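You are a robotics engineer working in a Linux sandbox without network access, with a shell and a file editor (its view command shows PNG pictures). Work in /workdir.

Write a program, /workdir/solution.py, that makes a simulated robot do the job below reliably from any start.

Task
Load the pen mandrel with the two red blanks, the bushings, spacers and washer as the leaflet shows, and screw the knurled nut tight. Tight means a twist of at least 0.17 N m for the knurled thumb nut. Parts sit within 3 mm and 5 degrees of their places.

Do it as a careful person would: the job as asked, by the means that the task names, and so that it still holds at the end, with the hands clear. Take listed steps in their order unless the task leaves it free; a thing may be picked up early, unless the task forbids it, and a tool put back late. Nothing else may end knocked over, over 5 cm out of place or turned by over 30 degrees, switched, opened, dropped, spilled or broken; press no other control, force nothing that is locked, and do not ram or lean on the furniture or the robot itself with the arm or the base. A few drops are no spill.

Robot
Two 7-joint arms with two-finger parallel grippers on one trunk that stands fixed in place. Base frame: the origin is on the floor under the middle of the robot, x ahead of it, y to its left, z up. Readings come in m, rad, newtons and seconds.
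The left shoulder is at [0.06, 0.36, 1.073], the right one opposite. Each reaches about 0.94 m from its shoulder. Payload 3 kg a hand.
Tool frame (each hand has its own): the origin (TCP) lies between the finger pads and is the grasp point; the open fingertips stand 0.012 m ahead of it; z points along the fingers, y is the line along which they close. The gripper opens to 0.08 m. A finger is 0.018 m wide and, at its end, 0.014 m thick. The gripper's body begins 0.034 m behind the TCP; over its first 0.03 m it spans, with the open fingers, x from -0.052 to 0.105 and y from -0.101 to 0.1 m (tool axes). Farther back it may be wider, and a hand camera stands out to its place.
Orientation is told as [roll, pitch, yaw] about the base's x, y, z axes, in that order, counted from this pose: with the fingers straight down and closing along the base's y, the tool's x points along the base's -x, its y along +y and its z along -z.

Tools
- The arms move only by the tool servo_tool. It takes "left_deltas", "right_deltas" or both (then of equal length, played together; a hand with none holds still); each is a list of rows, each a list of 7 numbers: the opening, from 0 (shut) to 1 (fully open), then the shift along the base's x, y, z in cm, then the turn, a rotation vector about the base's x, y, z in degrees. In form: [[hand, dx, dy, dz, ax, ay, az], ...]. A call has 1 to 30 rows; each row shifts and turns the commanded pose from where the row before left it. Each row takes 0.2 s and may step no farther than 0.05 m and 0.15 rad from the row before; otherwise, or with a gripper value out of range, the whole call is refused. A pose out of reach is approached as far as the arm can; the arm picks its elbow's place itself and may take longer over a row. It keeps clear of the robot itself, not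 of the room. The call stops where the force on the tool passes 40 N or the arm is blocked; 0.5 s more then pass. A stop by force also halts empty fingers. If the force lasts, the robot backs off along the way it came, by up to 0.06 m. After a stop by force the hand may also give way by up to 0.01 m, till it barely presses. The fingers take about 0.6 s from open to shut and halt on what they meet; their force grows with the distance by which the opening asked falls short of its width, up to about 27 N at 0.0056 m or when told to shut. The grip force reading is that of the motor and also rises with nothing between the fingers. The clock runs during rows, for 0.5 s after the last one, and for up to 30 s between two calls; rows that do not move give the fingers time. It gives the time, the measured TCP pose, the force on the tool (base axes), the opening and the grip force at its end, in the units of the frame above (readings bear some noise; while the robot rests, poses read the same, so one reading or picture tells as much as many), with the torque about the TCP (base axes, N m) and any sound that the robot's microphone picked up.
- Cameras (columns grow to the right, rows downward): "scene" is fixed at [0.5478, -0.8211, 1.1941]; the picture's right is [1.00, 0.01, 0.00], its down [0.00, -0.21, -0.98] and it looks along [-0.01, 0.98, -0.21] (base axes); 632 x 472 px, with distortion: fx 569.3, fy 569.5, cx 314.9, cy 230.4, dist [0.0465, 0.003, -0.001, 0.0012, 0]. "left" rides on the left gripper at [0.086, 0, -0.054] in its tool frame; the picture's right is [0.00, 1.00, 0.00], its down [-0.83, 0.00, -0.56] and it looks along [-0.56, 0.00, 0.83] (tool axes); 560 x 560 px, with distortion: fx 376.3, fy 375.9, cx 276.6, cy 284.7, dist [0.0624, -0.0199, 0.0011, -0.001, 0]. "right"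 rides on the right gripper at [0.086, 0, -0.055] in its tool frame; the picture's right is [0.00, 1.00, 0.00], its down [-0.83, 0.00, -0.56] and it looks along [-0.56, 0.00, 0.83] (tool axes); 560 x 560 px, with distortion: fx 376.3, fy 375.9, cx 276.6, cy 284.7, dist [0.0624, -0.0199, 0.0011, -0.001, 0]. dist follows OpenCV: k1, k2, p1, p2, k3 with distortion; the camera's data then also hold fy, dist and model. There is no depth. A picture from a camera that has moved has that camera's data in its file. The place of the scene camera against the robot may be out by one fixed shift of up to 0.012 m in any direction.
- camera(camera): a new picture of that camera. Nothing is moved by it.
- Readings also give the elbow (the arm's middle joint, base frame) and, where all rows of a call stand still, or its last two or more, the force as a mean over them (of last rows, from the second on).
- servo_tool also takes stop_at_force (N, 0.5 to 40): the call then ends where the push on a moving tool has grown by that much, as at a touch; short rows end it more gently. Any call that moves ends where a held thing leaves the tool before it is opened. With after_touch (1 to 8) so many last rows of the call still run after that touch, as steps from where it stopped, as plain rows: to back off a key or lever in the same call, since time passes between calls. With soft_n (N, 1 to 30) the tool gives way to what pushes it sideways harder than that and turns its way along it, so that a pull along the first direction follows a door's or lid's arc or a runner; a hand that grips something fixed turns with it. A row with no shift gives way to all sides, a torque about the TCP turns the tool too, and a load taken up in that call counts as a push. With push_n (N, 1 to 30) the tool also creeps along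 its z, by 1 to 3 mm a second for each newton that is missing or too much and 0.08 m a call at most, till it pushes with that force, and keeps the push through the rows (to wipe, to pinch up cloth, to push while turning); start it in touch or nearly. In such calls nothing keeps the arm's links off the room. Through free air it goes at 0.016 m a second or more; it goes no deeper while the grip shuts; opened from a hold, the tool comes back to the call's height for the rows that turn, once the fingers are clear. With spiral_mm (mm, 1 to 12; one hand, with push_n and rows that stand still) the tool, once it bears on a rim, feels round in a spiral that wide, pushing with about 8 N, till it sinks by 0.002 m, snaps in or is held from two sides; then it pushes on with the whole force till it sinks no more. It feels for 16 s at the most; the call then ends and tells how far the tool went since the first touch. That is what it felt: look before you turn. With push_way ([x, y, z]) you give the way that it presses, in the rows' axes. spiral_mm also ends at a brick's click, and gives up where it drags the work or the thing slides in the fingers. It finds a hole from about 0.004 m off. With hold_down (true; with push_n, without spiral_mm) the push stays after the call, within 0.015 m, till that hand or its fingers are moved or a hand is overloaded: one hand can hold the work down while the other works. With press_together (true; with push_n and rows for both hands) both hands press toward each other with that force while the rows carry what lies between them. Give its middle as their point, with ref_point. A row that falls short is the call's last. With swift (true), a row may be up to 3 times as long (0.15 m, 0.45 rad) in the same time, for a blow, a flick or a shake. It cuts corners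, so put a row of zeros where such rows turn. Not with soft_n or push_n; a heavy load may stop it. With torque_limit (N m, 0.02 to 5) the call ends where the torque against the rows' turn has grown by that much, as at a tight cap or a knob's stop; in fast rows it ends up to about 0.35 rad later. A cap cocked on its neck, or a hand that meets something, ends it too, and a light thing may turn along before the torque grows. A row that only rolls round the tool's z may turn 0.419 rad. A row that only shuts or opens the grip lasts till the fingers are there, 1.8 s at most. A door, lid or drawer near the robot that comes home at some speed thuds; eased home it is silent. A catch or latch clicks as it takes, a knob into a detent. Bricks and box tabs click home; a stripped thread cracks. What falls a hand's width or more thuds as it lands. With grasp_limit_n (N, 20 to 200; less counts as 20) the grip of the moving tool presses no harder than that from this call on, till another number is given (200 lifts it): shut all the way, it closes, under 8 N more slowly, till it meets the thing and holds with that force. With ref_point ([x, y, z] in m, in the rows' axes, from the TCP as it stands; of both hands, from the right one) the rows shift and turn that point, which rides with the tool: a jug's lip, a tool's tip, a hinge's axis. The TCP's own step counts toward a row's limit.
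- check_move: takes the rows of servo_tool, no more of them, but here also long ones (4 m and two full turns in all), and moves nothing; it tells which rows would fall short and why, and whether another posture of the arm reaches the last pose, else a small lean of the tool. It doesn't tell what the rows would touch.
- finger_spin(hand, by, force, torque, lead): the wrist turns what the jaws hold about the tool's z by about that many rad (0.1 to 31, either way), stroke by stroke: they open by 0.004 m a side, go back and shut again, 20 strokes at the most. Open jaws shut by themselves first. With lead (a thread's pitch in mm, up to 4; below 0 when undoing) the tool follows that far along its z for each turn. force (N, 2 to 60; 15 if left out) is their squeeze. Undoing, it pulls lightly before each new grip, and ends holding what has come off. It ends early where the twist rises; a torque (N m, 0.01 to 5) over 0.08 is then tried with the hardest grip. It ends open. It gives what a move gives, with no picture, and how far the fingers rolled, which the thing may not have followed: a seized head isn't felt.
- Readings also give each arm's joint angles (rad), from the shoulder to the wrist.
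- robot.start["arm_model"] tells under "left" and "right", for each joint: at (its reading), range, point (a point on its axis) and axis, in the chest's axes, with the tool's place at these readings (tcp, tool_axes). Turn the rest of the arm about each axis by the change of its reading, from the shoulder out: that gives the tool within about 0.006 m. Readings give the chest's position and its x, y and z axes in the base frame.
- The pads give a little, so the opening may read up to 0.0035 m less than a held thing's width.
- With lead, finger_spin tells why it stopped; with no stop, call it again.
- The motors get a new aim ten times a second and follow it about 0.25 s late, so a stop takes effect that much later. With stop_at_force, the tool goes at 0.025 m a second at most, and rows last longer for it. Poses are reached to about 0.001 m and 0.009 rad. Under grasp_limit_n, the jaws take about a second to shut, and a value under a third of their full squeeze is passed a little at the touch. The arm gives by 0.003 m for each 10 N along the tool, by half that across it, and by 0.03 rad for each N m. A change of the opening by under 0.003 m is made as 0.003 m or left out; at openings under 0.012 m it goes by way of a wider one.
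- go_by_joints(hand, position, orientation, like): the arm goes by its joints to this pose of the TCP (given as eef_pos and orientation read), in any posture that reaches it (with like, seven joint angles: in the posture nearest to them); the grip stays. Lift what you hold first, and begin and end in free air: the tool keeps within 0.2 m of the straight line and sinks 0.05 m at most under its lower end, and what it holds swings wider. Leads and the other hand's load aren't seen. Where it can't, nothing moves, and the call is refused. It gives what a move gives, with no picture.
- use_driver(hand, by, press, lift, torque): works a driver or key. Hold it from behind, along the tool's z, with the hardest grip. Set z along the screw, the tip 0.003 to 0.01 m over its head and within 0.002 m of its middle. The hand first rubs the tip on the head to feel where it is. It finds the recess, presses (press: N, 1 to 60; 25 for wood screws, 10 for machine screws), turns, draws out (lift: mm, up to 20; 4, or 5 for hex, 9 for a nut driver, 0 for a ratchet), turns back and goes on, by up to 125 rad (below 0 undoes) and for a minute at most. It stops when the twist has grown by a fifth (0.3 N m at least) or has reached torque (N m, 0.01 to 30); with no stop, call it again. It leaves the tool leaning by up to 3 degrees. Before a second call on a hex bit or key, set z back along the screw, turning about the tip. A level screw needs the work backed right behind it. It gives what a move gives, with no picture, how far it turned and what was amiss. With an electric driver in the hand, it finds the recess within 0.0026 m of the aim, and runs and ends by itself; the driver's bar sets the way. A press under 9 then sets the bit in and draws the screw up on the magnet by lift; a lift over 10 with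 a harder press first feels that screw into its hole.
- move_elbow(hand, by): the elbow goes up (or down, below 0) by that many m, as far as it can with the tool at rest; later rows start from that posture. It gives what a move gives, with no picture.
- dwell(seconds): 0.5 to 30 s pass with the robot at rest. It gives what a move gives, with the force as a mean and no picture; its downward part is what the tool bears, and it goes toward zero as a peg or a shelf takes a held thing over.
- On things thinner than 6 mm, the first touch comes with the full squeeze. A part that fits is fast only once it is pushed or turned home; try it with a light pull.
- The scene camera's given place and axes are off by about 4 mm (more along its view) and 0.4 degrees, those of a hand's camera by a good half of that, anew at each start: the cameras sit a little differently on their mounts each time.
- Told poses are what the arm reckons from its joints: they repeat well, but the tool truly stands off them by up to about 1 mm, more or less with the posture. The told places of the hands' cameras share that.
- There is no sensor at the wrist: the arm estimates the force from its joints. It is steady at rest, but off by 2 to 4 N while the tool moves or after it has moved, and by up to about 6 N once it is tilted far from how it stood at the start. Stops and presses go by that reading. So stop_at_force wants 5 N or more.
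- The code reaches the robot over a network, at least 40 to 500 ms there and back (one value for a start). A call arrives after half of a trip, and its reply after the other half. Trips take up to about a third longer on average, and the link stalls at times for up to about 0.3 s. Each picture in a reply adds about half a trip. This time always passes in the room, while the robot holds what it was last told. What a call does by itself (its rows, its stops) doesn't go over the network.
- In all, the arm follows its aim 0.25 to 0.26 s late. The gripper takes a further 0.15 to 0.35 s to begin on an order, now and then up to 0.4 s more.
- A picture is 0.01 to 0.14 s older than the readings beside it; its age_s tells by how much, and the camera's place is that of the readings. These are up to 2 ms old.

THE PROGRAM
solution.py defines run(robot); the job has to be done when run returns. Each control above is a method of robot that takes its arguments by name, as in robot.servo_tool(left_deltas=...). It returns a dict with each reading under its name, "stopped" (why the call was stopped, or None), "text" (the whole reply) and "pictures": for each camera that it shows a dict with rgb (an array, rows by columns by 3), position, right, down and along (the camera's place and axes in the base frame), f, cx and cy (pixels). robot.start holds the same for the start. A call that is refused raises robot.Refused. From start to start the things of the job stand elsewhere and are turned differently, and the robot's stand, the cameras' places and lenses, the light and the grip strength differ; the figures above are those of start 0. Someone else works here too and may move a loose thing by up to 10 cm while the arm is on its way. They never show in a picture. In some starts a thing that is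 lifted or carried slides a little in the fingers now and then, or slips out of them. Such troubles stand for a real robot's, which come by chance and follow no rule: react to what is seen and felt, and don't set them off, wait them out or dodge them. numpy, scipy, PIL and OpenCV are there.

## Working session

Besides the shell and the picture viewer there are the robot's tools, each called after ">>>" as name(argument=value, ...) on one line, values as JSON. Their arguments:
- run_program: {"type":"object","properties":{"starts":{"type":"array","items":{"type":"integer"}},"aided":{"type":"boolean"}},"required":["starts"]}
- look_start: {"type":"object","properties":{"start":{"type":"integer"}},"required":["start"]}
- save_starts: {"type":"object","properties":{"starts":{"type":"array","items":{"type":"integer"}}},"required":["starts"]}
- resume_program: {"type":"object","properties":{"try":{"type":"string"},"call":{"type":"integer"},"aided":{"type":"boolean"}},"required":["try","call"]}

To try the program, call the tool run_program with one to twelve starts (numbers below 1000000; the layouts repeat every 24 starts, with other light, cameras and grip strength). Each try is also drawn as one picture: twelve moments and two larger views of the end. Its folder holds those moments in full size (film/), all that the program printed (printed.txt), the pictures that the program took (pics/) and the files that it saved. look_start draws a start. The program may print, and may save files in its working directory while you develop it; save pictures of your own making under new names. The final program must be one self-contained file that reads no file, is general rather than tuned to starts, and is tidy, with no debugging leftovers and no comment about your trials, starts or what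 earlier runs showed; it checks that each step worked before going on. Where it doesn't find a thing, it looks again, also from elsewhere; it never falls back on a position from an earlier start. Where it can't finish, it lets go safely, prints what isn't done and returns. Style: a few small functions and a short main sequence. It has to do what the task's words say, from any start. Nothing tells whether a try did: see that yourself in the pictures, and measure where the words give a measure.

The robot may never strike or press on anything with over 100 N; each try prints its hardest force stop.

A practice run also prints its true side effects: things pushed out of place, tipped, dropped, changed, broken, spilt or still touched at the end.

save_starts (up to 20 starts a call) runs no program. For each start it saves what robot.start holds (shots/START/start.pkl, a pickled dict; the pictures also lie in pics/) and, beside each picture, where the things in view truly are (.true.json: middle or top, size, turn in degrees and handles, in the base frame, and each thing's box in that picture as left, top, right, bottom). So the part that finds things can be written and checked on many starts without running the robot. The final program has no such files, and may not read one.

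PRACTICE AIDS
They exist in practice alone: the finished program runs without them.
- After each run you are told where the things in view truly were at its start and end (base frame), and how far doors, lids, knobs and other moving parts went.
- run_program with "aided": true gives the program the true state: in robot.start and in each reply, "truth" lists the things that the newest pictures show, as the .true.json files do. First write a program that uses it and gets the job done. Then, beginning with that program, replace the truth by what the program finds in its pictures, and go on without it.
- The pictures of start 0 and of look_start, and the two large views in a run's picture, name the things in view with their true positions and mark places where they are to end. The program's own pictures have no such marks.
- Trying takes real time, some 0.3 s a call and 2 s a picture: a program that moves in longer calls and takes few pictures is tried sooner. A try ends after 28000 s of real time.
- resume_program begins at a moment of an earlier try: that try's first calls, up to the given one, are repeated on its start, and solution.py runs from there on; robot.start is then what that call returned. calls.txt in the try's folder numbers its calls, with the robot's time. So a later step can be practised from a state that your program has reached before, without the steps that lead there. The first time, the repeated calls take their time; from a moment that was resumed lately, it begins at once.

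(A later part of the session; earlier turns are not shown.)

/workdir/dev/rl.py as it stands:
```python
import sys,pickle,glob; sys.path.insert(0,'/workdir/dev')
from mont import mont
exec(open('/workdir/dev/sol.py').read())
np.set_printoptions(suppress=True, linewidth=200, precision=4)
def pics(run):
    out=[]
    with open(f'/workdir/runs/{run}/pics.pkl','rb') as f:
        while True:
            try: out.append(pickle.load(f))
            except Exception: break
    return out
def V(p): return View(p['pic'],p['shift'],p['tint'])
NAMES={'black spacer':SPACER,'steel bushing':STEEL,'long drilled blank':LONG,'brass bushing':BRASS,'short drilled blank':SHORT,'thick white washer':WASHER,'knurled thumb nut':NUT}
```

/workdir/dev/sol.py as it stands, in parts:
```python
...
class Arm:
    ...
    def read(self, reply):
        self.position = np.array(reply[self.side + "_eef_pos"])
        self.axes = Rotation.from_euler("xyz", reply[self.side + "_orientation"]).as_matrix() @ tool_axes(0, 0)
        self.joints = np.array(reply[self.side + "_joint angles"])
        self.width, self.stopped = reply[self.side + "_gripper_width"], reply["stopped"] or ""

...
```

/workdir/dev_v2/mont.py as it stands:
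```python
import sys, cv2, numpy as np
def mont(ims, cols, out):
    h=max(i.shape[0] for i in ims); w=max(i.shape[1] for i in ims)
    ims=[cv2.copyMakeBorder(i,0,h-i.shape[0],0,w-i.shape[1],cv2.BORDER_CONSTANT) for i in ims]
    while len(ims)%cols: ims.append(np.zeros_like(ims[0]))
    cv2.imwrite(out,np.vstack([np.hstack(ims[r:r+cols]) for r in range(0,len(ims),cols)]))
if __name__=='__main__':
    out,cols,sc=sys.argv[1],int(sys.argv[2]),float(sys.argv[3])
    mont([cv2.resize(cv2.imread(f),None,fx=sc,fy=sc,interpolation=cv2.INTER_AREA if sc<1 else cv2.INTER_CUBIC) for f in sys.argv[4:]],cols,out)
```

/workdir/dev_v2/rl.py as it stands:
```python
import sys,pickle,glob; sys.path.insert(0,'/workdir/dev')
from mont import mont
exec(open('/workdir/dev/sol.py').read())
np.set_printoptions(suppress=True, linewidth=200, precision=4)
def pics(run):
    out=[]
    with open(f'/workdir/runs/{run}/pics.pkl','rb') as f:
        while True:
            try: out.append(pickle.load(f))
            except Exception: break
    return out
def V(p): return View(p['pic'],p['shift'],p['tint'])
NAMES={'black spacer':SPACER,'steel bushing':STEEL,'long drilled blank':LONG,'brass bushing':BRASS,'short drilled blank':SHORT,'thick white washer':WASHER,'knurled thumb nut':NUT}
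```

>>> run_program(starts=[30,35,48,49,50,51,52,53,55,56,57,58], aided=true)

```text
start 30: the program ran to its end; ended at 831 s after 326 calls; force stops 0; side effects: none; picture: runs/020_start30/film.png
truly, at the start (base frame, m): black spacer middle [0.806, -0.267, 0.807], turned -76.0 degrees; steel bushing middle [0.584, 0.26, 0.806], turned -174.0 degrees; long drilled blank middle [0.574, 0.087, 0.826], turned 10.0 degrees; brass bushing middle [0.751, -0.134, 0.806], turned -138.0 degrees; short drilled blank middle [0.448, 0.129, 0.819], turned -172.0 degrees; steel bushing middle [0.521, 0.066, 0.806], turned 43.0 degrees; black spacer middle [0.802, -0.102, 0.807], turned 40.0 degrees; thick white washer middle [0.74, -0.19, 0.804], turned 13.0 degrees; knurled thumb nut middle [0.65, -0.126, 0.808], turned -52.0 degrees
truly, at the end (base frame, m): black spacer middle [0.637, 0.0, 0.847], turned -57.0 degrees; steel bushing middle [0.637, 0.0, 0.86], turned 168.0 degrees; long drilled blank middle [0.636, 0.0, 0.892], turned -44.0 degrees; brass bushing middle [0.636, 0.0, 0.924], turned -151.0 degrees; short drilled blank middle [0.636, 0.0, 0.949], turned 136.0 degrees; steel bushing middle [0.636, 0.0, 0.974], turned 11.0 degrees; black spacer middle [0.637, 0.0, 0.987], turned 59.0 degrees; thick white washer middle [0.636, 0.0, 0.998], turned 31.0 degrees; knurled thumb nut middle [0.636, 0.0, 1.011], turned -58.0 degrees
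truly, parts that move: start button slides from 0 (shut) to 4 (open) mm: -0 at the start, -0 to -0 on the way, -0 at the end; stop button slides from 0 (shut) to 4 (open) mm: -0 at the start, -0 to -0 on the way, -0 at the end

start 35: the program ran to its end; ended at 1161 s after 455 calls; force stops 0; side effects: none; picture: runs/020_start35/film.png
truly, at the start (base frame, m): black spacer middle [0.839, -0.105, 0.807], turned 87.0 degrees; steel bushing middle [0.786, -0.033, 0.806], turned 140.0 degrees; long drilled blank middle [0.553, 0.224, 0.826], turned 55.0 degrees; brass bushing middle [0.545, 0.152, 0.806], turned -47.0 degrees; short drilled blank middle [0.532, 0.259, 0.819], turned -46.0 degrees; steel bushing middle [0.605, 0.295, 0.806], turned 100.0 degrees; black spacer middle [0.755, -0.062, 0.807], turned 141.0 degrees; thick white washer middle [0.718, -0.026, 0.804], turned -22.0 degrees; knurled thumb nut middle [0.577, 0.123, 0.808], turned 11.0 degrees
truly, at the end (base frame, m): black spacer middle [0.707, 0.071, 0.987], turned 98.0 degrees; steel bushing middle [0.707, 0.071, 0.86], turned 56.0 degrees; long drilled blank middle [0.707, 0.071, 0.892], turned 44.0 degrees; brass bushing middle [0.707, 0.071, 0.924], turned -56.0 degrees; short drilled blank middle [0.707, 0.071, 0.949], turned -45.0 degrees; steel bushing middle [0.707, 0.071, 0.974], turned 78.0 degrees; black spacer middle [0.707, 0.071, 0.847], turned 141.0 degrees; thick white washer middle [0.707, 0.071, 0.998], turned -52.0 degrees; knurled thumb nut middle [0.707, 0.071, 1.011], turned 108.0 degrees
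Trying again: the right hand did not get to its aim: stopped in row 5 (right hand): the held thing left the tool; the commanded pose is now the measured one
Trying again: the right hand did not get to its aim: stopped in row 3 (right hand): the held thing left the tool; the commanded pose is now the measured one
Trying again: the thumb nut is no longer where it was

start 48: the program ran to its end; ended at 731 s after 304 calls; force stops 0; side effects: none; picture: runs/020_start48/film.png
truly, at the start (base frame, m): black spacer middle [0.657, -0.04, 0.807], turned 26.0 degrees; steel bushing middle [0.482, 0.139, 0.806], turned -26.0 degrees; long drilled blank middle [0.392, 0.193, 0.826], turned -122.0 degrees; brass bushing middle [0.718, -0.157, 0.806], turned 40.0 degrees; short drilled blank middle [0.437, 0.201, 0.819], turned 40.0 degrees; steel bushing middle [0.483, 0.08, 0.806], turned -52.0 degrees; black spacer middle [0.704, -0.064, 0.807], turned -155.0 degrees; thick white washer middle [0.528, 0.116, 0.804], turned -89.0 degrees; knurled thumb nut middle [0.631, -0.075, 0.808], turned -71.0 degrees; mandrel leaflet middle [0.793, 0.114, 0.923], turned -43.0 degrees
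truly, at the end (base frame, m): black spacer middle [0.601, 0.035, 0.987], turned 34.0 degrees; steel bushing middle [0.601, 0.035, 0.974], turned -53.0 degrees; long drilled blank middle [0.601, 0.035, 0.892], turned -135.0 degrees; brass bushing middle [0.601, 0.035, 0.924], turned 65.0 degrees; short drilled blank middle [0.601, 0.035, 0.949], turned 45.0 degrees; black spacer middle [0.601, 0.035, 0.847], turned -145.0 degrees; thick white washer middle [0.601, 0.035, 0.998], turned -94.0 degrees; knurled thumb nut middle [0.601, 0.035, 1.011], turned -79.0 degrees
truly, parts that move: start button slides from 0 (shut) to 4 (open) mm: -0 at the start, -0 to -0 on the way, -0 at the end; direction switch turns from 0 (shut) to 80 (open) degrees: 0 at the start, 0 to 0 on the way, 0 at the end; stop button slides from 0 (shut) to 4 (open) mm: -0 at the start, -0 to -0 on the way, -0 at the end

start 49: the program ran to its end; ended at 919 s after 331 calls; force stops 0; side effects: none; picture: runs/020_start49/film.png
truly, at the start (base frame, m): black spacer middle [0.487, 0.032, 0.807], turned 89.0 degrees; steel bushing middle [0.4, 0.169, 0.806], turned -15.0 degrees; long drilled blank middle [0.507, 0.294, 0.826], turned -46.0 degrees; brass bushing middle [0.434, 0.259, 0.806], turned -65.0 degrees; short drilled blank middle [0.431, 0.128, 0.819], turned -159.0 degrees; black spacer middle [0.624, 0.037, 0.807], turned -80.0 degrees; thick white washer middle [0.592, 0.019, 0.804], turned 22.0 degrees; knurled thumb nut middle [0.739, -0.178, 0.808], turned 135.0 degrees
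truly, at the end (base frame, m): black spacer middle [0.53, 0.106, 0.847], turned 89.0 degrees; long drilled blank middle [0.53, 0.106, 0.892], turned -45.0 degrees; brass bushing middle [0.53, 0.106, 0.924], turned -78.0 degrees; short drilled blank middle [0.53, 0.106, 0.949], turned -135.0 degrees; steel bushing middle [0.53, 0.106, 0.974], turned 149.0 degrees; black spacer middle [0.531, 0.106, 0.987], turned -62.0 degrees; thick white washer middle [0.53, 0.106, 0.998], turned 34.0 degrees; knurled thumb nut middle [0.53, 0.106, 1.011], turned 150.0 degrees
truly, parts that move: start button slides from 0 (shut) to 4 (open) mm: -0 at the start, -0 to -0 on the way, -0 at the end; stop button slides from 0 (shut) to 4 (open) mm: -0 at the start, -0 to -0 on the way, -0 at the end; direction switch turns from 0 (shut) to 80 (open) degrees: 0 at the start, 0 to 0 on the way, 0 at the end; speed dial turns from 0 (shut) to 270 (open) degrees: 60 at the start, 60 to 60 on the way, 60 at the end; main switch turns from 0 (shut) to 90 (open) degrees: 90 at the start, 90 to 90 on the way, 90 at the end

start 50: the program ran to its end; ended at 760 s after 335 calls; force stops 0; side effects: none; picture: runs/020_start50/film.png
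truly, at the start (base frame, m): black spacer middle [0.667, -0.019, 0.807], turned 100.0 degrees; steel bushing middle [0.5, 0.079, 0.806], turned 109.0 degrees; long drilled blank middle [0.521, 0.159, 0.826], turned 95.0 degrees; brass bushing middle [0.821, -0.172, 0.806], turned -173.0 degrees; short drilled blank middle [0.682, -0.08, 0.819], turned 28.0 degrees; steel bushing middle [0.43, 0.112, 0.806], turned 75.0 degrees; black spacer middle [0.783, -0.144, 0.807], turned -29.0 degrees; thick white washer middle [0.744, -0.063, 0.804], turned -143.0 degrees; knurled thumb nut middle [0.543, -0.014, 0.808], turned -107.0 degrees; mandrel leaflet middle [0.775, 0.126, 0.923], turned -42.0 degrees
truly, at the end (base frame, m): black spacer middle [0.601, 0.035, 0.987], turned 119.0 degrees; steel bushing middle [0.601, 0.036, 0.974], turned 100.0 degrees; long drilled blank middle [0.601, 0.036, 0.892], turned 45.0 degrees; brass bushing middle [0.601, 0.036, 0.924], turned -148.0 degrees; short drilled blank middle [0.601, 0.036, 0.949], turned 45.0 degrees; black spacer middle [0.601, 0.035, 0.847], turned -19.0 degrees; thick white washer middle [0.601, 0.035, 0.998], turned -130.0 degrees; knurled thumb nut middle [0.601, 0.036, 1.011], turned -129.0 degrees

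start 51: the program ran to its end; ended at 989 s after 443 calls; force stops 0; side effects: mandrel long on the floor; picture: runs/020_start51/film.png
truly, at the start (base frame, m): black spacer middle [0.774, -0.212, 0.807], turned 30.0 degrees; steel bushing middle [0.682, 0.255, 0.806], turned 84.0 degrees; long drilled blank middle [0.685, 0.199, 0.826], turned 144.0 degrees; brass bushing middle [0.764, -0.151, 0.806], turned 68.0 degrees; short drilled blank middle [0.741, -0.003, 0.819], turned 75.0 degrees; steel bushing middle [0.697, 0.005, 0.806], turned 129.0 degrees; black spacer middle [0.736, 0.209, 0.807], turned 94.0 degrees; thick white washer middle [0.683, 0.043, 0.804], turned 136.0 degrees; knurled thumb nut middle [0.719, -0.198, 0.808], turned 90.0 degrees
truly, at the end (base frame, m): black spacer middle [0.774, -0.212, 0.807], turned 30.0 degrees; steel bushing middle [0.75, 0.1, 0.86], turned 94.0 degrees; long drilled blank middle [0.937, -0.413, 0.01], turned 27.0 degrees; brass bushing middle [0.764, -0.151, 0.806], turned 68.0 degrees; short drilled blank middle [0.741, -0.003, 0.819], turned 75.0 degrees; steel bushing middle [0.697, 0.005, 0.806], turned 129.0 degrees; black spacer middle [0.75, 0.1, 0.847], turned 79.0 degrees; thick white washer middle [0.683, 0.043, 0.804], turned 136.0 degrees; knurled thumb nut middle [0.719, -0.198, 0.808], turned 90.0 degrees
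truly, parts that move: start button slides from 0 (shut) to 4 (open) mm: -0 at the start, -0 to -0 on the way, -0 at the end; stop button slides from 0 (shut) to 4 (open) mm: -0 at the start, -0 to -0 on the way, -0 at the end; direction switch turns from 0 (shut) to 80 (open) degrees: 0 at the start, 0 to 0 on the way, 0 at the end; main switch turns from 0 (shut) to 90 (open) degrees: 90 at the start, 90 to 90 on the way, 90 at the end
Trying again: the left hand did not get to its aim: stopped in row 4 (left hand): the held thing left the tool; the commanded pose is now the measured one
Trying again: no long blank is to be seen
Trying again: no long blank is to be seen
Trying again: no long blank is to be seen
Trying again: no long blank is to be seen
Trying again: no long blank is to be seen
Trying again: no long blank is to be seen
Trying again: no long blank is to be seen
Trying again: no long blank is to be seen
Trying again: no long blank is to be seen
Not done: the long blank is not on the mandrel

start 52: the program ran to its end; ended at 847 s after 300 calls; force stops 0; side effects: none; picture: runs/020_start52/film.png
truly, at the start (base frame, m): black spacer middle [0.851, -0.101, 0.807], turned 38.0 degrees; steel bushing middle [0.48, 0.165, 0.806], turned -136.0 degrees; long drilled blank middle [0.458, 0.236, 0.826], turned 166.0 degrees; brass bushing middle [0.526, 0.051, 0.806], turned -6.0 degrees; short drilled blank middle [0.585, 0.112, 0.819], turned -90.0 degrees; steel bushing middle [0.618, -0.003, 0.806], turned 130.0 degrees; black spacer middle [0.638, -0.04, 0.807], turned -88.0 degrees; thick white washer middle [0.583, 0.022, 0.804], turned -24.0 degrees; knurled thumb nut middle [0.772, -0.04, 0.808], turned -46.0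 degrees
truly, at the end (base frame, m): black spacer middle [0.672, 0.036, 0.987], turned 42.0 degrees; steel bushing middle [0.672, 0.036, 0.86], turned -119.0 degrees; long drilled blank middle [0.672, 0.036, 0.892], turned 135.0 degrees; brass bushing middle [0.672, 0.036, 0.924], turned -15.0 degrees; short drilled blank middle [0.672, 0.036, 0.949], turned -135.0 degrees; steel bushing middle [0.672, 0.035, 0.974], turned 135.0 degrees; black spacer middle [0.672, 0.035, 0.847], turned -81.0 degrees; thick white washer middle [0.672, 0.036, 0.998], turned -34.0 degrees; knurled thumb nut middle [0.672, 0.036, 1.011], turned -63.0 degrees
truly, parts that move: start button slides from 0 (shut) to 4 (open) mm: -0 at the start, -0 to -0 on the way, -0 at the end; direction switch turns from 0 (shut) to 80 (open) degrees: 0 at the start, 0 to 0 on the way, 0 at the end

start 53: the program ran to its end; ended at 808 s after 359 calls; force stops 0; side effects: none; picture: runs/020_start53/film.png
truly, at the start (base frame, m): black spacer middle [0.701, -0.026, 0.807], turned 24.0 degrees; steel bushing middle [0.528, -0.009, 0.806], turned 142.0 degrees; long drilled blank middle [0.573, -0.046, 0.826], turned 117.0 degrees; brass bushing middle [0.654, -0.062, 0.806], turned -130.0 degrees; short drilled blank middle [0.476, 0.176, 0.819], turned -30.0 degrees; steel bushing middle [0.477, 0.106, 0.806], turned -100.0 degrees; black spacer middle [0.659, 0.014, 0.807], turned -120.0 degrees; thick white washer middle [0.789, -0.113, 0.804], turned -4.0 degrees; knurled thumb nut middle [0.717, -0.07, 0.808], turned 54.0 degrees; mandrel leaflet middle [0.77, 0.139, 0.923], turned -41.0 degrees
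truly, at the end (base frame, m): black spacer middle [0.566, 0.071, 0.847], turned 28.0 degrees; steel bushing middle [0.566, 0.071, 0.974], turned 146.0 degrees; long drilled blank middle [0.566, 0.071, 0.892], turned 135.0 degrees; brass bushing middle [0.566, 0.071, 0.924], turned -122.0 degrees; short drilled blank middle [0.566, 0.071, 0.949], turned -46.0 degrees; steel bushing middle [0.566, 0.071, 0.86], turned -121.0 degrees; black spacer middle [0.566, 0.071, 0.987], turned -103.0 degrees; thick white washer middle [0.566, 0.071, 0.998], turned 21.0 degrees; knurled thumb nut middle [0.566, 0.071, 1.011], turned 38.0 degrees
truly, parts that move: start button slides from 0 (shut) to 4 (open) mm: -0 at the start, -0 to -0 on the way, -0 at the end; stop button slides from 0 (shut) to 4 (open) mm: -0 at the start, -0 to -0 on the way, -0 at the end; direction switch turns from 0 (shut) to 80 (open) degrees: 0 at the start, 0 to 0 on the way, 0 at the end
Trying again: the steel bushing is no longer where it was

start 55: the program ran to its end; ended at 866 s after 371 calls; force stops 0; side effects: none; picture: runs/020_start55/film.png
truly, at the start (base frame, m): black spacer middle [0.634, 0.031, 0.807], turned -104.0 degrees; steel bushing middle [0.532, -0.016, 0.806], turned 79.0 degrees; long drilled blank middle [0.485, 0.043, 0.826], turned -99.0 degrees; brass bushing middle [0.436, 0.15, 0.806], turned -31.0 degrees; short drilled blank middle [0.421, 0.359, 0.819], turned -143.0 degrees; steel bushing middle [0.465, 0.166, 0.806], turned 133.0 degrees; black spacer middle [0.626, -0.053, 0.807], turned -80.0 degrees; thick white washer middle [0.414, 0.198, 0.804], turned 96.0 degrees; knurled thumb nut middle [0.586, 0.025, 0.808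], turned -129.0 degrees
truly, at the end (base frame, m): black spacer middle [0.53, 0.106, 0.987], turned -94.0 degrees; steel bushing middle [0.53, 0.106, 0.86], turned 80.0 degrees; long drilled blank middle [0.53, 0.106, 0.892], turned -135.0 degrees; brass bushing middle [0.53, 0.106, 0.924], turned -51.0 degrees; short drilled blank middle [0.53, 0.106, 0.949], turned -134.0 degrees; steel bushing middle [0.53, 0.106, 0.974], turned 150.0 degrees; black spacer middle [0.53, 0.106, 0.847], turned -28.0 degrees; thick white washer middle [0.53, 0.106, 0.998], turned 86.0 degrees; knurled thumb nut middle [0.53, 0.106, 1.011], turned -145.0 degrees
truly, parts that move: start button slides from 0 (shut) to 4 (open) mm: -0 at the start, -0 to -0 on the way, -0 at the end; stop button slides from 0 (shut) to 4 (open) mm: -0 at the start, -0 to -0 on the way, -0 at the end; direction switch turns from 0 (shut) to 80 (open) degrees: 0 at the start, 0 to 0 on the way, 0 at the end; speed dial turns from 0 (shut) to 270 (open) degrees: 60 at the start, 60 to 60 on the way, 60 at the end
Trying again: the brass bushing is no longer where it was

start 56: the program ran to its end; ended at 988 s after 435 calls; force stops 0; side effects: none; picture: runs/020_start56/film.png
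truly, at the start (base frame, m): black spacer middle [0.68, -0.031, 0.807], turned 18.0 degrees; steel bushing middle [0.566, 0.052, 0.806], turned 113.0 degrees; long drilled blank middle [0.521, 0.218, 0.826], turned -170.0 degrees; brass bushing middle [0.728, -0.084, 0.806], turned -149.0 degrees; short drilled blank middle [0.506, 0.128, 0.819], turned -139.0 degrees; steel bushing middle [0.435, 0.158, 0.806], turned -83.0 degrees; black spacer middle [0.73, -0.019, 0.807], turned -24.0 degrees; thick white washer middle [0.792, -0.056, 0.804], turned -158.0 degrees; knurled thumb nut middle [0.82, -0.219, 0.808], turned 53.0 degrees
truly, at the end (base frame, m): black spacer middle [0.636, 0.071, 0.847], turned 41.0 degrees; steel bushing middle [0.636, 0.071, 0.974], turned 120.0 degrees; long drilled blank middle [0.637, 0.071, 0.892], turned -135.0 degrees; brass bushing middle [0.636, 0.071, 0.924], turned -140.0 degrees; short drilled blank middle [0.636, 0.071, 0.949], turned -135.0 degrees; steel bushing middle [0.636, 0.071, 0.86], turned -100.0 degrees; black spacer middle [0.636, 0.071, 0.987], turned -79.0 degrees; thick white washer middle [0.636, 0.071, 0.998], turned -136.0 degrees; knurled thumb nut middle [0.636, 0.071, 1.011], turned 49.0 degrees
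truly, parts that move: direction switch turns from 0 (shut) to 80 (open) degrees: 0 at the start, 0 to 0 on the way, 0 at the end
Trying again: the short blank is no longer where it was
Trying again: the right hand did not get to its aim: stopped in row 5 (right hand): the held thing left the tool; the commanded pose is now the measured one
Trying again: the right hand did not get to its aim: stopped in row 3 (right hand): the held thing left the tool; the commanded pose is now the measured one

start 57: the program ran to its end; ended at 775 s after 317 calls; force stops 0; side effects: none; picture: runs/020_start57/film.png
truly, at the start (base frame, m): black spacer middle [0.715, -0.221, 0.807], turned -123.0 degrees; steel bushing middle [0.374, 0.248, 0.806], turned 47.0 degrees; long drilled blank middle [0.37, 0.186, 0.826], turned -79.0 degrees; brass bushing middle [0.666, -0.175, 0.806], turned 49.0 degrees; short drilled blank middle [0.423, 0.133, 0.819], turned 81.0 degrees; steel bushing middle [0.432, 0.29, 0.806], turned 42.0 degrees; black spacer middle [0.454, -0.009, 0.807], turned 81.0 degrees; thick white washer middle [0.421, 0.056, 0.804], turned 62.0 degrees; knurled thumb nut middle [0.678, -0.116, 0.808], turned 142.0 degrees; mandrel leaflet middle [0.742, 0.105, 0.923], turned -44.0 degrees; long hex key middle [0.764, -0.368, 0.803], turned -46.0 degrees
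truly, at the end (base frame, m): black spacer middle [0.53, 0.035, 0.987], turned -87.0 degrees; steel bushing middle [0.53, 0.036, 0.974], turned 26.0 degrees; long drilled blank middle [0.53, 0.036, 0.892], turned -46.0 degrees; brass bushing middle [0.53, 0.035, 0.924], turned 75.0 degrees; short drilled blank middle [0.53, 0.035, 0.949], turned 45.0 degrees; black spacer middle [0.53, 0.035, 0.847], turned 154.0 degrees; thick white washer middle [0.53, 0.035, 0.998], turned 52.0 degrees; knurled thumb nut middle [0.53, 0.035, 1.011], turned 142.0 degrees
truly, parts that move: start button slides from 0 (shut) to 4 (open) mm: -0 at the start, -0 to -0 on the way, -0 at the end; stop button slides from 0 (shut) to 4 (open) mm: -0 at the start, -0 to -0 on the way, -0 at the end; direction switch turns from 0 (shut) to 80 (open) degrees: 0 at the start, 0 to 0 on the way, 0 at the end; main switch turns from 0 (shut) to 90 (open) degrees: 90 at the start, 90 to 90 on the way, 90 at the end

start 58: the program ran to its end; ended at 740 s after 321 calls; force stops 0; side effects: none; picture: runs/020_start58/film.png
truly, at the start (base frame, m): black spacer middle [0.655, -0.225, 0.807], turned -162.0 degrees; steel bushing middle [0.517, -0.14, 0.806], turned 135.0 degrees; long drilled blank middle [0.504, -0.027, 0.826], turned -85.0 degrees; brass bushing middle [0.738, -0.229, 0.806], turned 73.0 degrees; short drilled blank middle [0.572, -0.18, 0.819], turned -176.0 degrees; steel bushing middle [0.377, 0.09, 0.806], turned -101.0 degrees; black spacer middle [0.836, -0.273, 0.807], turned 53.0 degrees; thick white washer middle [0.451, -0.067, 0.804], turned 57.0 degrees; knurled thumb nut middle [0.675, -0.161, 0.808], turned -32.0 degrees
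truly, at the end (base frame, m): black spacer middle [0.566, -0.071, 0.847], turned -173.0 degrees; steel bushing middle [0.566, -0.071, 0.974], turned 118.0 degrees; long drilled blank middle [0.566, -0.07, 0.892], turned -135.0 degrees; brass bushing middle [0.566, -0.07, 0.924], turned 94.0 degrees; short drilled blank middle [0.566, -0.071, 0.949], turned -135.0 degrees; black spacer middle [0.566, -0.071, 0.987], turned 70.0 degrees; knurled thumb nut middle [0.566, -0.07, 1.011], turned -47.0 degrees
truly, parts that move: start button slides from 0 (shut) to 4 (open) mm: -0 at the start, -0 to -0 on the way, -0 at the end; direction switch turns from 0 (shut) to 80 (open) degrees: 0 at the start, 0 to 0 on the way, 0 at the end
```

```bash
cd /workdir; cp -r dev dev_v3; cat dev/sum.sh; dev/sum.sh 020 170 | head -120
```

```text
#!/bin/bash
# sum.sh NNN : short digest of a batch
cd /workdir
for d in $(ls -dv runs/$1_*); do echo "== $d"; grep -E "SETBACK|False|heard [^t]|spin|plan_shift|END|out of reach" $d/dbg.txt | cut -c1-${2:-170}
echo "  change:" $(grep "change =" $d/dbg.txt | awk '{printf "%.2f ", $NF}') " skew:" $(grep "skew_of_blank =" $d/dbg.txt | awk '{printf "%.1f ", $NF*57.3}') " gap:" $(grep "gap_under_nut =" $d/dbg.txt | awk '{printf "%s ", $NF}'); done
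== runs/020_start30
[64 134.1]    move right False [0.6364 0.0008 1.0271] err [-0.5  0.5  8.6] [-1.4, 1.9, -1.7] row 13 (right hand): the force on the tool changed by as much as
[119 252.6]    move right False [ 0.6359 -0.0004  1.0511] err [-0.5 -0.2  8.4] [-1.3, -1.6, 0.1] row 13 (right hand): the force on the tool changed by as much as
[185 389.3]    move right False [0.6361 0.0012 1.0369] err [-0.3  0.7  8.3] [-1.8, 1.0, -0.5] row 14 (right hand): the force on the tool changed by as much as
[188 395.6]    move right False [0.6351 0.0012 1.022 ] err [-0.2 -0.4 29. ] [-0.7, -0.1, -2.2] row 6 (right hand): the force on the tool changed by as much as 
[235 487.5]    move right False [ 0.6364 -0.0005  1.0274] err [-0.1 -0.3  9. ] [-0.9, 0.5, -0.9] row 13 (right hand): the force on the tool changed by as much as
[262 540.9]    move right False [0.6367 0.0005 1.0269] err [-0.2  0.3  8.5] [-0.4, -2.1, -1.7] row 13 (right hand): the force on the tool changed by as much as
[288 591.7]    move right False [0.636  0.0003 1.0264] err [-0.7  0.2  5.8] [-0.3, -0.3, -2.1] row 13 (right hand): the force on the tool changed by as much as
[312 693.8]    spin [0.636, 0.0002, 1.0185] [-0.011, -0.014, -1.318] 17.802 [0.22, -0.45, -0.04] [-1.2, -1.4, -1.7] None
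[313 759.5]    spin [0.6359, 0.0003, 1.0146] [-0.014, 0.005, -1.152] 15.533 [0.18, -0.28, 0.04] [-0.4, -0.4, -2.4] None
[314 796.9]    spin [0.6358, 0.0003, 1.0145] [0.005, 0.002, 1.602] 4.538 [0.19, -0.23, -0.03] [0.0, -0.1, -1.4] the twist at the wrist rose to the torque asked for
[315 809.8]    spin [0.6357, 0.0001, 1.0144] [0.002, 0.001, 1.583] 0.017 [0.23, -0.36, 0.11] [-1.1, 0.7, -2.1] the twist at the wrist rose to the torque asked for
[326 831.0] END real 764 cpu 30
  change: 1.50 0.87 1.18 0.96 1.43 0.76 1.69 0.71 1.54  skew: 2.9 1.0 1.0  gap: 0.005 -0.001
== runs/020_start35
[240 524.4]    move right False [ 0.7169 -0.0257  1.0187] err [ 10.6 -96.5 -23.8] [0.1, -1.5, -0.6] row 5 (right hand): the held thing left the tool; the commanded 
[240 524.4] SETBACK in thread the right hand did not get to its aim: stopped in row 5 (right hand): the held thing left the tool; the commanded pose is now the measured o
[248 535.8]   on_stack = False
[313 667.6]    move right False [0.5767 0.1228 0.9746] err [-130.1   51.6  -67.6] [0.6, -0.3, -0.8] row 3 (right hand): the held thing left the tool; the commanded 
[313 667.6] SETBACK in thread the right hand did not get to its aim: stopped in row 3 (right hand): the held thing left the tool; the commanded pose is now the measured o
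[321 679.0]   on_stack = False
[346 718.9]   plan_shift = (<thumb nut [0.6067 0.1466 0.808 ] 0.0 lean 180> <right h30 t22 s-0.1 m7.5> <right h165 t-49 s-0.5 m9.6> <thumb nut [0.612 0.15  0.812] 345.0 l
[372 799.6] SETBACK in approach the thumb nut is no longer where it was
[380 811.9]   on_stack = False
[441 993.4]    spin [0.7073, 0.0702, 1.0204] [-0.003, -0.005, -1.337] 17.802 [0.09, 0.16, -0.06] [0.0, -1.2, -0.6] None
[442 1059.6]    spin [0.707, 0.0709, 1.0184] [-0.002, -0.005, -1.178] 15.533 [-0.14, 0.15, 0.09] [0.2, -0.5, 1.5] None
[443 1123.7]    spin [0.7076, 0.0713, 1.0189] [0.003, -0.002, -2.832] 7.592 [0.1, -0.04, -0.07] [-0.6, -1.5, -0.6] the twist at the wrist rose to the torque asked for
[444 1136.5]    spin [0.7075, 0.0712, 1.0189] [0.0, -0.002, -2.855] 0.017 [0.0, 0.09, -0.07] [0.3, -0.6, -0.4] the twist at the wrist rose to the torque asked for
[455 1161.2] END real 986 cpu 46
  change: 1.39 0.83 0.90 0.84 1.44 0.80 1.65 0.11 0.77 0.17 0.12 1.86  skew: -0.4 -0.5  gap: 0.006 0.000
== runs/020_start48
[290 595.8]    spin [0.6008, 0.0356, 1.0198] [-0.012, -0.016, -1.15] 17.628 [-0.13, 0.01, -0.12] [-0.2, 0.4, -0.1] None
[291 662.3]    spin [0.6005, 0.0353, 1.0172] [-0.009, -0.01, -1.167] 15.708 [-0.16, -0.11, -0.09] [-0.9, 1.6, -0.4] None
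[292 700.0]    spin [0.6009, 0.0359, 1.016] [0.0, 0.028, 1.32] 4.66 [-0.09, -0.18, -0.08] [-0.7, 0.5, -0.6] the twist at the wrist rose to the torque asked for
[293 712.8]    spin [0.6009, 0.0358, 1.0161] [0.0, 0.028, 1.241] 0.017 [-0.14, -0.23, -0.13] [-0.8, 0.6, 0.1] the twist at the wrist rose to the torque asked for
[304 731.3] END real 626 cpu 32
  change: 1.38 0.85 1.12 0.91 1.51 0.88 1.61 0.78 1.61  skew: -0.3 0.7  gap: 0.006 0.000
== runs/020_start49
[64 144.5]    move right False [0.5311 0.1056 1.0268] err [-0.3  0.1  8.1] [-2.0, -0.9, -0.3] row 14 (right hand): the force on the tool changed by as much as
[92 211.6]    move left False [0.5304 0.1062 1.0261] err [ 0.1 -0.1  7.7] [-0.5, 0.0, -0.7] row 13 (left hand): the force on the tool changed by as much as 
[179 423.2]    move right False [0.5312 0.1066 1.0373] err [-0.6  0.5  8.7] [-0.7, 1.1, 1.2] row 14 (right hand): the force on the tool changed by as much as
[205 481.7]    move right False [0.5314 0.1059 1.0279] err [-0.5 -0.3  9.2] [-0.7, -2.2, 0.9] row 13 (right hand): the force on the tool changed by as much as
[207 485.9]    move right False [0.5306 0.1051 1.0272] err [-0.3  0.   8.5] [-0.3, -1.5, 3.1] row 8 (right hand): the force on the tool changed by as much as 
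[209 490.3]    move right False [0.5333 0.1076 1.029 ] err [ 0.3  0.4 10.3] [-0.3, -1.2, 0.6] row 9 (right hand): the force on the tool changed by as much as 
[237 551.0]    move right False [0.5318 0.1058 1.0278] err [-0.  -0.2  9.2] [1.0, -2.0, 1.6] row 12 (right hand): the force on the tool changed by as much as
[265 610.9]    move right False [0.5314 0.1056 1.0274] err [-0.3  0.1  8.7] [-1.3, 0.0, -0.1] row 12 (right hand): the force on the tool changed by as much as
[317 779.1]    spin [0.5306, 0.1062, 1.0189] [0.002, 0.016, -0.974] 17.453 [0.26, 0.15, 0.08] [0.3, -1.9, 0.2] None
[318 844.8]    spin [0.531, 0.1055, 1.0166] [0.012, 0.018, -0.99] 15.708 [0.04, 0.1, 0.14] [0.1, 0.0, -0.2] None
[319 882.6]    spin [0.5305, 0.106, 1.0158] [-0.003, -0.019, 1.568] 4.538 [0.28, -0.15, 0.07] [-0.8, -2.0, -0.9] the twist at the wrist rose to the torque asked for
[320 895.8]    spin [0.5305, 0.106, 1.0158] [0.0, -0.019, 1.553] 0.0 [0.27, -0.22, 0.11] [-1.1, -2.5, 0.5] the twist at the wrist rose to the torque asked for
[331 919.0] END real 814 cpu 31
  change: 1.34 0.85 1.17 0.91 1.41 0.77 1.81 0.77 1.66  skew: -0.0 -0.7  gap: 0.005 -0.001
== runs/020_start50
[64 119.7]    move right False [0.6019 0.0359 1.0261] err [-0.3  0.3  7.4] [-0.3, -1.0, 0.1] row 14 (right hand): the force on the tool changed by as much as
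[91 166.6]    move right False [0.602  0.0363 1.027 ] err [-0.3  0.6  8.5] [0.1, -1.0, 0.9] row 13 (right hand): the force on the tool changed by as much as
[118 212.6]    move right False [0.6019 0.0361 1.0364] err [ 0.3 -0.2 43.4] [-0.7, -2.2, -0.5] row 6 (right hand): the force on the tool changed by as much as 
[156 286.2]    move right False [0.6015 0.0356 1.0261] err [-0.3  0.2  7.5] [-0.6, -0.2, 0.1] row 14 (right hand): the force on the tool changed by as much as
[183 330.9]    move right False [0.6013 0.0355 1.037 ] err [-0.5  0.3  8.5] [0.7, -1.9, 0.9] row 13 (right hand): the force on the tool changed by as much as
[210 377.5]    move right False [0.6007 0.0356 1.0258] err [-1.   0.2  7.7] [0.0, -1.9, -0.4] row 13 (right hand): the force on the tool changed by as much as
[236 425.0]    move right False [0.6027 0.0352 1.0282] err [0.3 0.3 8.8] [-0.2, -1.9, -0.4] row 12 (right hand): the force on the tool changed by as much as
[238 428.5]    move right False [0.6027 0.034  1.0274] err [-0.4  0.4  8. ] [-2.0, -0.9, -0.7] row 9 (right hand): the force on the tool changed by as much as 
[240 432.0]    move right False [0.6019 0.0353 1.0283] err [ 0.3 -0.9  8.9] [-1.1, -2.5, 0.3] row 9 (right hand): the force on the tool changed by as much as 
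[242 435.5]    move right False [0.6036 0.0321 1.029 ] err [-0.3 -0.2  9.6] [1.0, 1.6, 0.9] row 9 (right hand): the force on the tool changed by as much as 
[244 439.4]    move right False [0.6016 0.0378 1.029 ] err [0.7 0.3 9.6] [-1.6, -1.5, 0.5] row 11 (right hand): the force on the tool changed by as much as
[271 488.5]    move right False [0.602  0.0359 1.0266] err [0.  0.4 8.5] [0.1, -0.5, -1.0] row 13 (right hand): the force on the tool changed by as much as
[321 626.0]    spin [0.6009, 0.0361, 1.0183] [-0.002, 0.005, -1.154] 17.628 [0.18, 0.06, -0.24] [-0.1, -0.7, -0.2] None
[322 691.4]    spin [0.6011, 0.0354, 1.0148] [0.016, 0.007, -1.159] 15.708 [0.23, -0.05, 0.08] [0.0, -0.4, -1.6] None
[323 728.4]    spin [0.6012, 0.0359, 1.0135] [-0.003, -0.016, 1.464] 4.555 [0.25, -0.12, -0.14] [-1.2, -1.7, 1.7] the twist at the wrist rose to the torque asked for
[324 741.1]    spin [0.6012, 0.0358, 1.0134] [-0.002, -0.018, 1.426] 0.035 [0.41, -0.08, -0.06] [-0.6, -2.8, -0.1] the twist at the wrist rose to the torque asked for
[335 759.5] END real 716 cpu 37
  change: 1.53 0.98 1.09 0.88 1.45 0.77 1.58 0.77 1.71  skew: 5.6 0.6 0.4  gap: 0.006 -0.001
== runs/020_start51
[90 208.6]    move left False [0.7501 0.1013 1.0279] err [0.4 0.9 8.2] [0.6, -1.0, 1.2] row 13 (left hand): the force on the tool changed by as much as 
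[115 254.4]    move left False [0.683  0.2    1.0067] err [-66.3  99.2 -60. ] [1.3, -1.0, 0.4] row 4 (left hand): the held thing left the tool; the commanded p
[115 254.4] SETBACK in thread the left hand did not get to its aim: stopped in row 4 (left hand): the held thing left the tool; the commanded pose is now the measured one
[123 265.8]   on_stack = False
[156 336.2]   on_stack = False
[188 411.5]   on_stack = False
[220 483.7]   on_stack = False
[253 558.9]   on_stack = False
[285 628.2]   on_stack = False
[317 701.1]   on_stack = False
[350 772.8]   on_stack = False
[382 845.2]   on_stack = False
[414 917.9]   on_stack = False
[443 988.5] END real 874 cpu 205
  change: 1.53 0.93 0.11 0.16 0.10 0.05 0.10 0.04 0.12 0.04 0.09 0.12  skew:  gap:
== runs/020_start52
[286 708.0]    spin [0.6716, 0.0364, 1.0206] [0.009, 0.005, -1.323] 17.802 [0.01, -0.08, -0.12] [0.3, 0.3, 0.0] None
[287 773.7]    spin [0.6717, 0.0357, 1.0185] [0.007, -0.009, -1.334] 15.708 [-0.23, -0.23, 0.02] [-0.6, 1.2, 1.1] None
[288 811.5]    spin [0.6716, 0.0362, 1.0176] [-0.002, 0.005, 1.499] 4.381 [-0.04, -0.12, -0.06] [-0.4, 1.5, 1.0] the twist at the wrist rose to the torque asked for
[289 824.5]    spin [0.6717, 0.0366, 1.0177] [0.0, 0.004, 1.475] 0.035 [-0.15, -0.4, -0.09] [-2.3, 1.0, -0.4] the twist at the wrist rose to the torque asked for
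[300 847.2] END real 747 cpu 34
  change: 1.47 0.93 1.04 0.80 1.43 0.80 1.67 0.79 1.42  skew: -0.4 -0.1  gap: 0.007 0.001
== runs/020_start53
[88 160.9]    move right False [0.5653 0.0695 1.0265] err [ 0.6 -0.6  7.8] [-0.9, 0.6, 0.7] row 13 (right hand): the force on the tool changed by as much as
[198 355.3] SETBACK in approach the steel bushing is no longer where it was
[206 365.5]   on_stack = False
[302 535.8]   plan_shift = (<thumb nut [ 0.7172 -0.0707  0.808 ] 0.0 lean 180> <right h20 t22 s-0.0 m10.7> <right h-70 t-49 s0.4 m10.4> <thumb nut [ 0.708 -0.074  0.812] 
[345 674.3]    spin [0.5657, 0.0708, 1.0183] [-0.002, 0.0, -1.146] 17.628 [-0.18, -0.29, 0.1] [-1.4, 0.6, 0.0] None
[346 740.1]    spin [0.5655, 0.0706, 1.0151] [-0.001, -0.011, -0.979] 15.533 [-0.1, -0.26, 0.18] [-0.7, 0.5, 0.6] None
[347 777.7]    spin [0.5659, 0.0712, 1.0144] [0.0, 0.003, 1.225] 4.992 [-0.16, -0.32, -0.08] [-1.3, 0.0, 0.4] the twist at the wrist rose to the torque asked for
[348 790.6]    spin [0.566, 0.0714, 1.0144] [0.0, 0.004, 1.196] 0.035 [-0.2, -0.38, 0.02] [-1.7, 2.2, 1.7] the twist at the wrist rose to the torque asked for
[359 808.2] END real 710 cpu 42
  change: 1.49 0.83 0.93 0.91 1.29 0.07 0.78 1.48 0.77 1.66  skew: -0.6 -3.3 -1.4  gap: 0.005 0.000
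== runs/020_start55
[127 231.7] SETBACK in approach the brass bushing is no longer where it was
[135 242.4]   on_stack = False
[202 372.5]    move left False [0.531  0.1063 1.0219] err [-0.4 -0.1 28.9] [-0.4, 0.6, 1.2] row 5 (left hand): the force on the tool changed by as much as w
[357 732.0]    spin [0.5311, 0.1057, 1.0213] [0.016, 0.002, -0.96] 17.453 [0.0, -0.02, -0.01] [-0.2, 0.0, 0.0] None
[358 797.5]    spin [0.5313, 0.1051, 1.0191] [0.003, -0.005, -0.976] 15.708 [-0.07, -0.12, 0.02] [-0.8, 0.2, -0.5] None
[359 834.6]    spin [0.5311, 0.1049, 1.0195] [-0.011, -0.004, 1.662] 4.555 [-0.19, -0.03, -0.04] [-0.6, 0.5, 0.6] the twist at the wrist rose to the torque asked for
[360 847.3]    spin [0.5311, 0.1051, 1.0196] [-0.007, -0.003, 1.649] 0.0 [-0.07, -0.11, 0.05] [-0.3, 0.9, 0.4] the twist at the wrist rose to the torque asked for
[371 866.0] END real 781 cpu 45
  change: 1.47 0.85 1.07 0.10 0.93 1.55 0.82 1.59 0.89 1.56  skew: 0.1 -9.5 0.5  gap: 0.007 0.000
== runs/020_start56
[88 170.3]    move right False [0.6371 0.0711 1.0263] err [0.  0.1 8.2] [-1.0, 0.3, -0.1] row 14 (right hand): the force on the tool changed by as much as
[158 310.1] SETBACK in approach the short blank is no longer where it was
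[167 322.6]   on_stack = False
[230 443.6]    move right False [0.5655 0.0503 1.0463] err [-71.2 -20.4   1.9] [-1.1, 0.0, -0.8] row 5 (right hand): the held thing left the tool; the commanded 
```

```bash
cd /workdir && grep -n -B12 -A6 "SETBACK" runs/020_start51/dbg.txt | cut -c1-220 | head -40; grep -E "^(9[0-9]|10[0-9])\b" runs/020_start51/calls.txt | cut -c1-250
```

```text
45-[102 227.9]   change = 0.931
46-[102 227.9]   on_stack = True
47-[102 227.9] > approach (<long blank [0.6849 0.1998 0.826 ] 51.8 lean 0> <left h-38 t0 s-0.0 m10.7>)
48-[107 241.5]   fit_part = (<long blank [0.6838 0.1998 0.826 ] 53.7 lean 0> 1.416)
49-[109 245.2]   fit_part = (<long blank [0.6835 0.2006 0.826 ] 53.3 lean 0> 1.361)
50-[109 245.2]   identify = (<long blank [0.6837 0.2001 0.826 ] -37.0 lean 0> 1.367)
51-[111 248.9]   fit_part = (<long blank [0.6839 0.2001 0.826 ] 53.7 lean 0> 1.268)
52-[111 248.9]   approach = <long blank [0.6839 0.2001 0.826 ] 53.7 lean 0>
53-[111 248.9] > pick (<long blank [0.6839 0.2001 0.826 ] 53.7 lean 0> <left h-38 t0 s-0.0 m10.7>)
54-[113 252.9]   pick = [-0.0002  0.      0.0117]
55-[113 252.9] > thread (<left h0 t0 s-0.0 m10.4> long blank [-0.0002  0.      0.0117])
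56-[115 254.4]    move left False [0.683  0.2    1.0067] err [-66.3  99.2 -60. ] [1.3, -1.0, 0.4] row 4 (left hand): the held thing left the tool; the commanded p
57:[115 254.4] SETBACK in thread the left hand did not get to its aim: stopped in row 4 (left hand): the held thing left the tool; the commanded pose is now the measured one
58-[116 256.1] > on_stack (long blank)
59-[123 265.8]   change = 0.114
60-[123 265.8]   on_stack = False
61-[150 313.7]   find_parts = ()
62-[150 313.7]   find_parts = ((0.844 <short blank [ 0.7413 -0.0022  0.819 ] -15.0 lean 0>) (0.952 <thumb nut [ 0.7199 -0.1999  0.808 ] 0.0 lean 180>) (0.931 <brass bushing [ 0.7636 -0.154   0.806 ] 0.0 lean 0>) (1.169 <
63-[150 313.7] > on_stack (long blank)
90 208.6 s servo_tool
91 210.1 s servo_tool
92 213.1 s servo_tool
93 215.5 s servo_tool
94 217.1 s servo_tool
95 219.1 s servo_tool
96 220.9 s servo_tool
97 222.0 s go_by_joints
98 224.0 s servo_tool
99 225.4 s servo_tool
100 225.7 s camera
101 227.9 s servo_tool
102 228.2 s camera
103 230.3 s servo_tool
104 232.3 s servo_tool
105 234.3 s servo_tool
106 241.5 s servo_tool
107 241.8 s camera
108 245.2 s servo_tool
109 245.5 s camera
```

```bash
cd /workdir && cat > tmp/f.py <<'E'
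exec(open('dev/rl.py').read())
P=pics('020_start51')
ims=[]
for p in P:
    if 105<p['n']<150:
        print(p['n'],p['side'],p['pos'],[(t['centre'],t['tilt']) for t in p['truth'] if t['name'].startswith('long d')])
        if p['n'] in (107,111,121,123) or len(ims)<6: ims.append(cv2.resize(p['pic']['rgb'][...,::-1],(420,420)))
mont(ims[:6],3,'tmp/f.png')
E
python3 tmp/f.py; grep -n heard runs/020_start51/dbg.txt | head; tail -5 runs/020_start51/printed.txt; dev/sum.sh 020 170 | tail -32
```

```text
107 left [0.685  0.1998 0.9381] [([0.685, 0.199, 0.826], 0)]
109 left [0.6842 0.2    0.8834] [([0.685, 0.199, 0.826], 0)]
111 left [0.6835 0.1999 0.8377] [([0.685, 0.199, 0.826], 0)]
115 left [0.683  0.2    1.0067] [([0.773, -0.096, 0.042], 11)]
121 left [0.7519 0.1018 1.0219] [([0.937, -0.413, 0.01], 90)]
123 left [0.752  0.1016 1.0216] [([0.937, -0.413, 0.01], 90)]
131 right [ 0.4772 -0.1293  1.1504] [([0.937, -0.413, 0.01], 90)]
133 right [ 0.6981 -0.1297  1.1487] [([0.937, -0.413, 0.01], 90)]
135 right [ 0.6968 -0.3292  1.1504] [([0.937, -0.413, 0.01], 90)]
137 right [ 0.457  -0.3595  1.15  ] [([0.937, -0.413, 0.01], 90)]
144 left [0.4774 0.0708 1.15  ] [([0.937, -0.413, 0.01], 90)]
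146 left [0.6836 0.0769 1.1501] [([0.937, -0.413, 0.01], 90)]
148 left [0.6964 0.2711 1.1501] [([0.937, -0.413, 0.01], 90)]
22:[67 158.9]    heard thud
42:[94 217.1]    heard thud
Trying again: no long blank is to be seen
Trying again: no long blank is to be seen
Trying again: no long blank is to be seen
Trying again: no long blank is to be seen
Not done: the long blank is not on the mandrel
  change: 1.47 0.85 1.07 0.10 0.93 1.55 0.82 1.59 0.89 1.56  skew: 0.1 -9.5 0.5  gap: 0.007 0.000
== runs/020_start56
[88 170.3]    move right False [0.6371 0.0711 1.0263] err [0.  0.1 8.2] [-1.0, 0.3, -0.1] row 14 (right hand): the force on the tool changed by as much as
[158 310.1] SETBACK in approach the short blank is no longer where it was
[167 322.6]   on_stack = False
[230 443.6]    move right False [0.5655 0.0503 1.0463] err [-71.2 -20.4   1.9] [-1.1, 0.0, -0.8] row 5 (right hand): the held thing left the tool; the commanded 
[230 443.6] SETBACK in thread the right hand did not get to its aim: stopped in row 5 (right hand): the held thing left the tool; the commanded pose is now the measured o
[238 453.1]   on_stack = False
[302 576.1]    move right False [ 0.7304 -0.019   0.9753] err [ 93.1 -90.1 -68.8] [-0.4, -0.6, -0.6] row 3 (right hand): the held thing left the tool; the commanded 
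[302 576.1] SETBACK in thread the right hand did not get to its aim: stopped in row 3 (right hand): the held thing left the tool; the commanded pose is now the measured o
[311 587.9]   on_stack = False
[421 852.9]    spin [0.6364, 0.0716, 1.0195] [0.005, -0.01, -1.321] 17.802 [0.12, -0.26, 0.1] [-2.2, -0.9, -1.1] None
[422 918.6]    spin [0.6365, 0.0711, 1.017] [-0.005, -0.009, -1.157] 15.533 [0.09, -0.14, 0.13] [-1.8, -0.7, 1.5] None
[423 956.0]    spin [0.6366, 0.0715, 1.0164] [0.002, 0.012, 1.368] 4.555 [0.05, -0.04, 0.11] [-1.5, 0.0, 0.2] the twist at the wrist rose to the torque asked for
[424 968.7]    spin [0.6365, 0.0713, 1.0165] [0.0, 0.01, 1.353] 0.017 [0.12, -0.02, 0.1] [-1.8, 0.4, 0.0] the twist at the wrist rose to the torque asked for
[435 988.1] END real 889 cpu 55
  change: 1.33 1.00 1.14 0.99 0.12 1.56 0.14 0.83 0.09 1.75 0.76 1.64  skew: 0.4 0.5  gap: 0.006 -0.001
== runs/020_start57
[201 395.9]    move left False [0.5306 0.0354 1.0263] err [-0.3  0.3  8.1] [-0.5, -1.1, 0.3] row 13 (left hand): the force on the tool changed by as much as 
[303 638.9]    spin [0.5304, 0.0355, 1.0196] [0.007, 0.01, -0.965] 17.453 [-0.07, 0.28, -0.02] [2.3, -1.2, 0.1] None
[304 705.2]    spin [0.5301, 0.0357, 1.0184] [0.005, 0.007, -0.978] 15.708 [-0.1, 0.07, 0.02] [-0.1, -0.7, 0.3] None
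[305 742.5]    spin [0.5304, 0.0355, 1.0181] [-0.002, -0.011, 1.466] 4.555 [-0.08, 0.15, 0.06] [0.8, -2.6, 1.7] the twist at the wrist rose to the torque asked for
[306 755.6]    spin [0.5304, 0.0354, 1.0182] [0.0, -0.011, 1.431] 0.035 [-0.1, 0.25, 0.05] [1.9, 0.4, -0.1] the twist at the wrist rose to the torque asked for
[317 774.7] END real 714 cpu 33
  change: 1.45 0.90 1.04 0.80 1.41 0.82 1.62 0.83 1.64  skew: 0.0 -0.5  gap: 0.006 0.000
== runs/020_start58
[307 605.4]    spin [0.566, -0.0705, 1.0206] [0.012, 0.007, -1.143] 17.628 [0.1, -0.13, 0.11] [-0.1, 0.7, -0.8] None
[308 671.8]    spin [0.5663, -0.0704, 1.0175] [-0.002, -0.004, -1.152] 15.708 [-0.15, -0.06, 0.0] [-0.5, 0.8, -0.7] None
[309 709.1]    spin [0.5663, -0.0704, 1.0172] [0.0, 0.002, 1.307] 4.538 [-0.23, 0.09, 0.07] [0.4, 1.7, 0.0] the twist at the wrist rose to the torque asked for
[310 721.9]    spin [0.5663, -0.0704, 1.0172] [0.0, 0.002, 1.265] 0.017 [-0.17, -0.01, -0.04] [0.7, 1.7, -0.9] the twist at the wrist rose to the torque asked for
[321 739.6] END real 656 cpu 30
  change: 1.52 0.95 0.98 0.85 1.64 0.84 1.77 0.85 1.49  skew: -0.6 -2.4 -0.6  gap: 0.007 0.001
```

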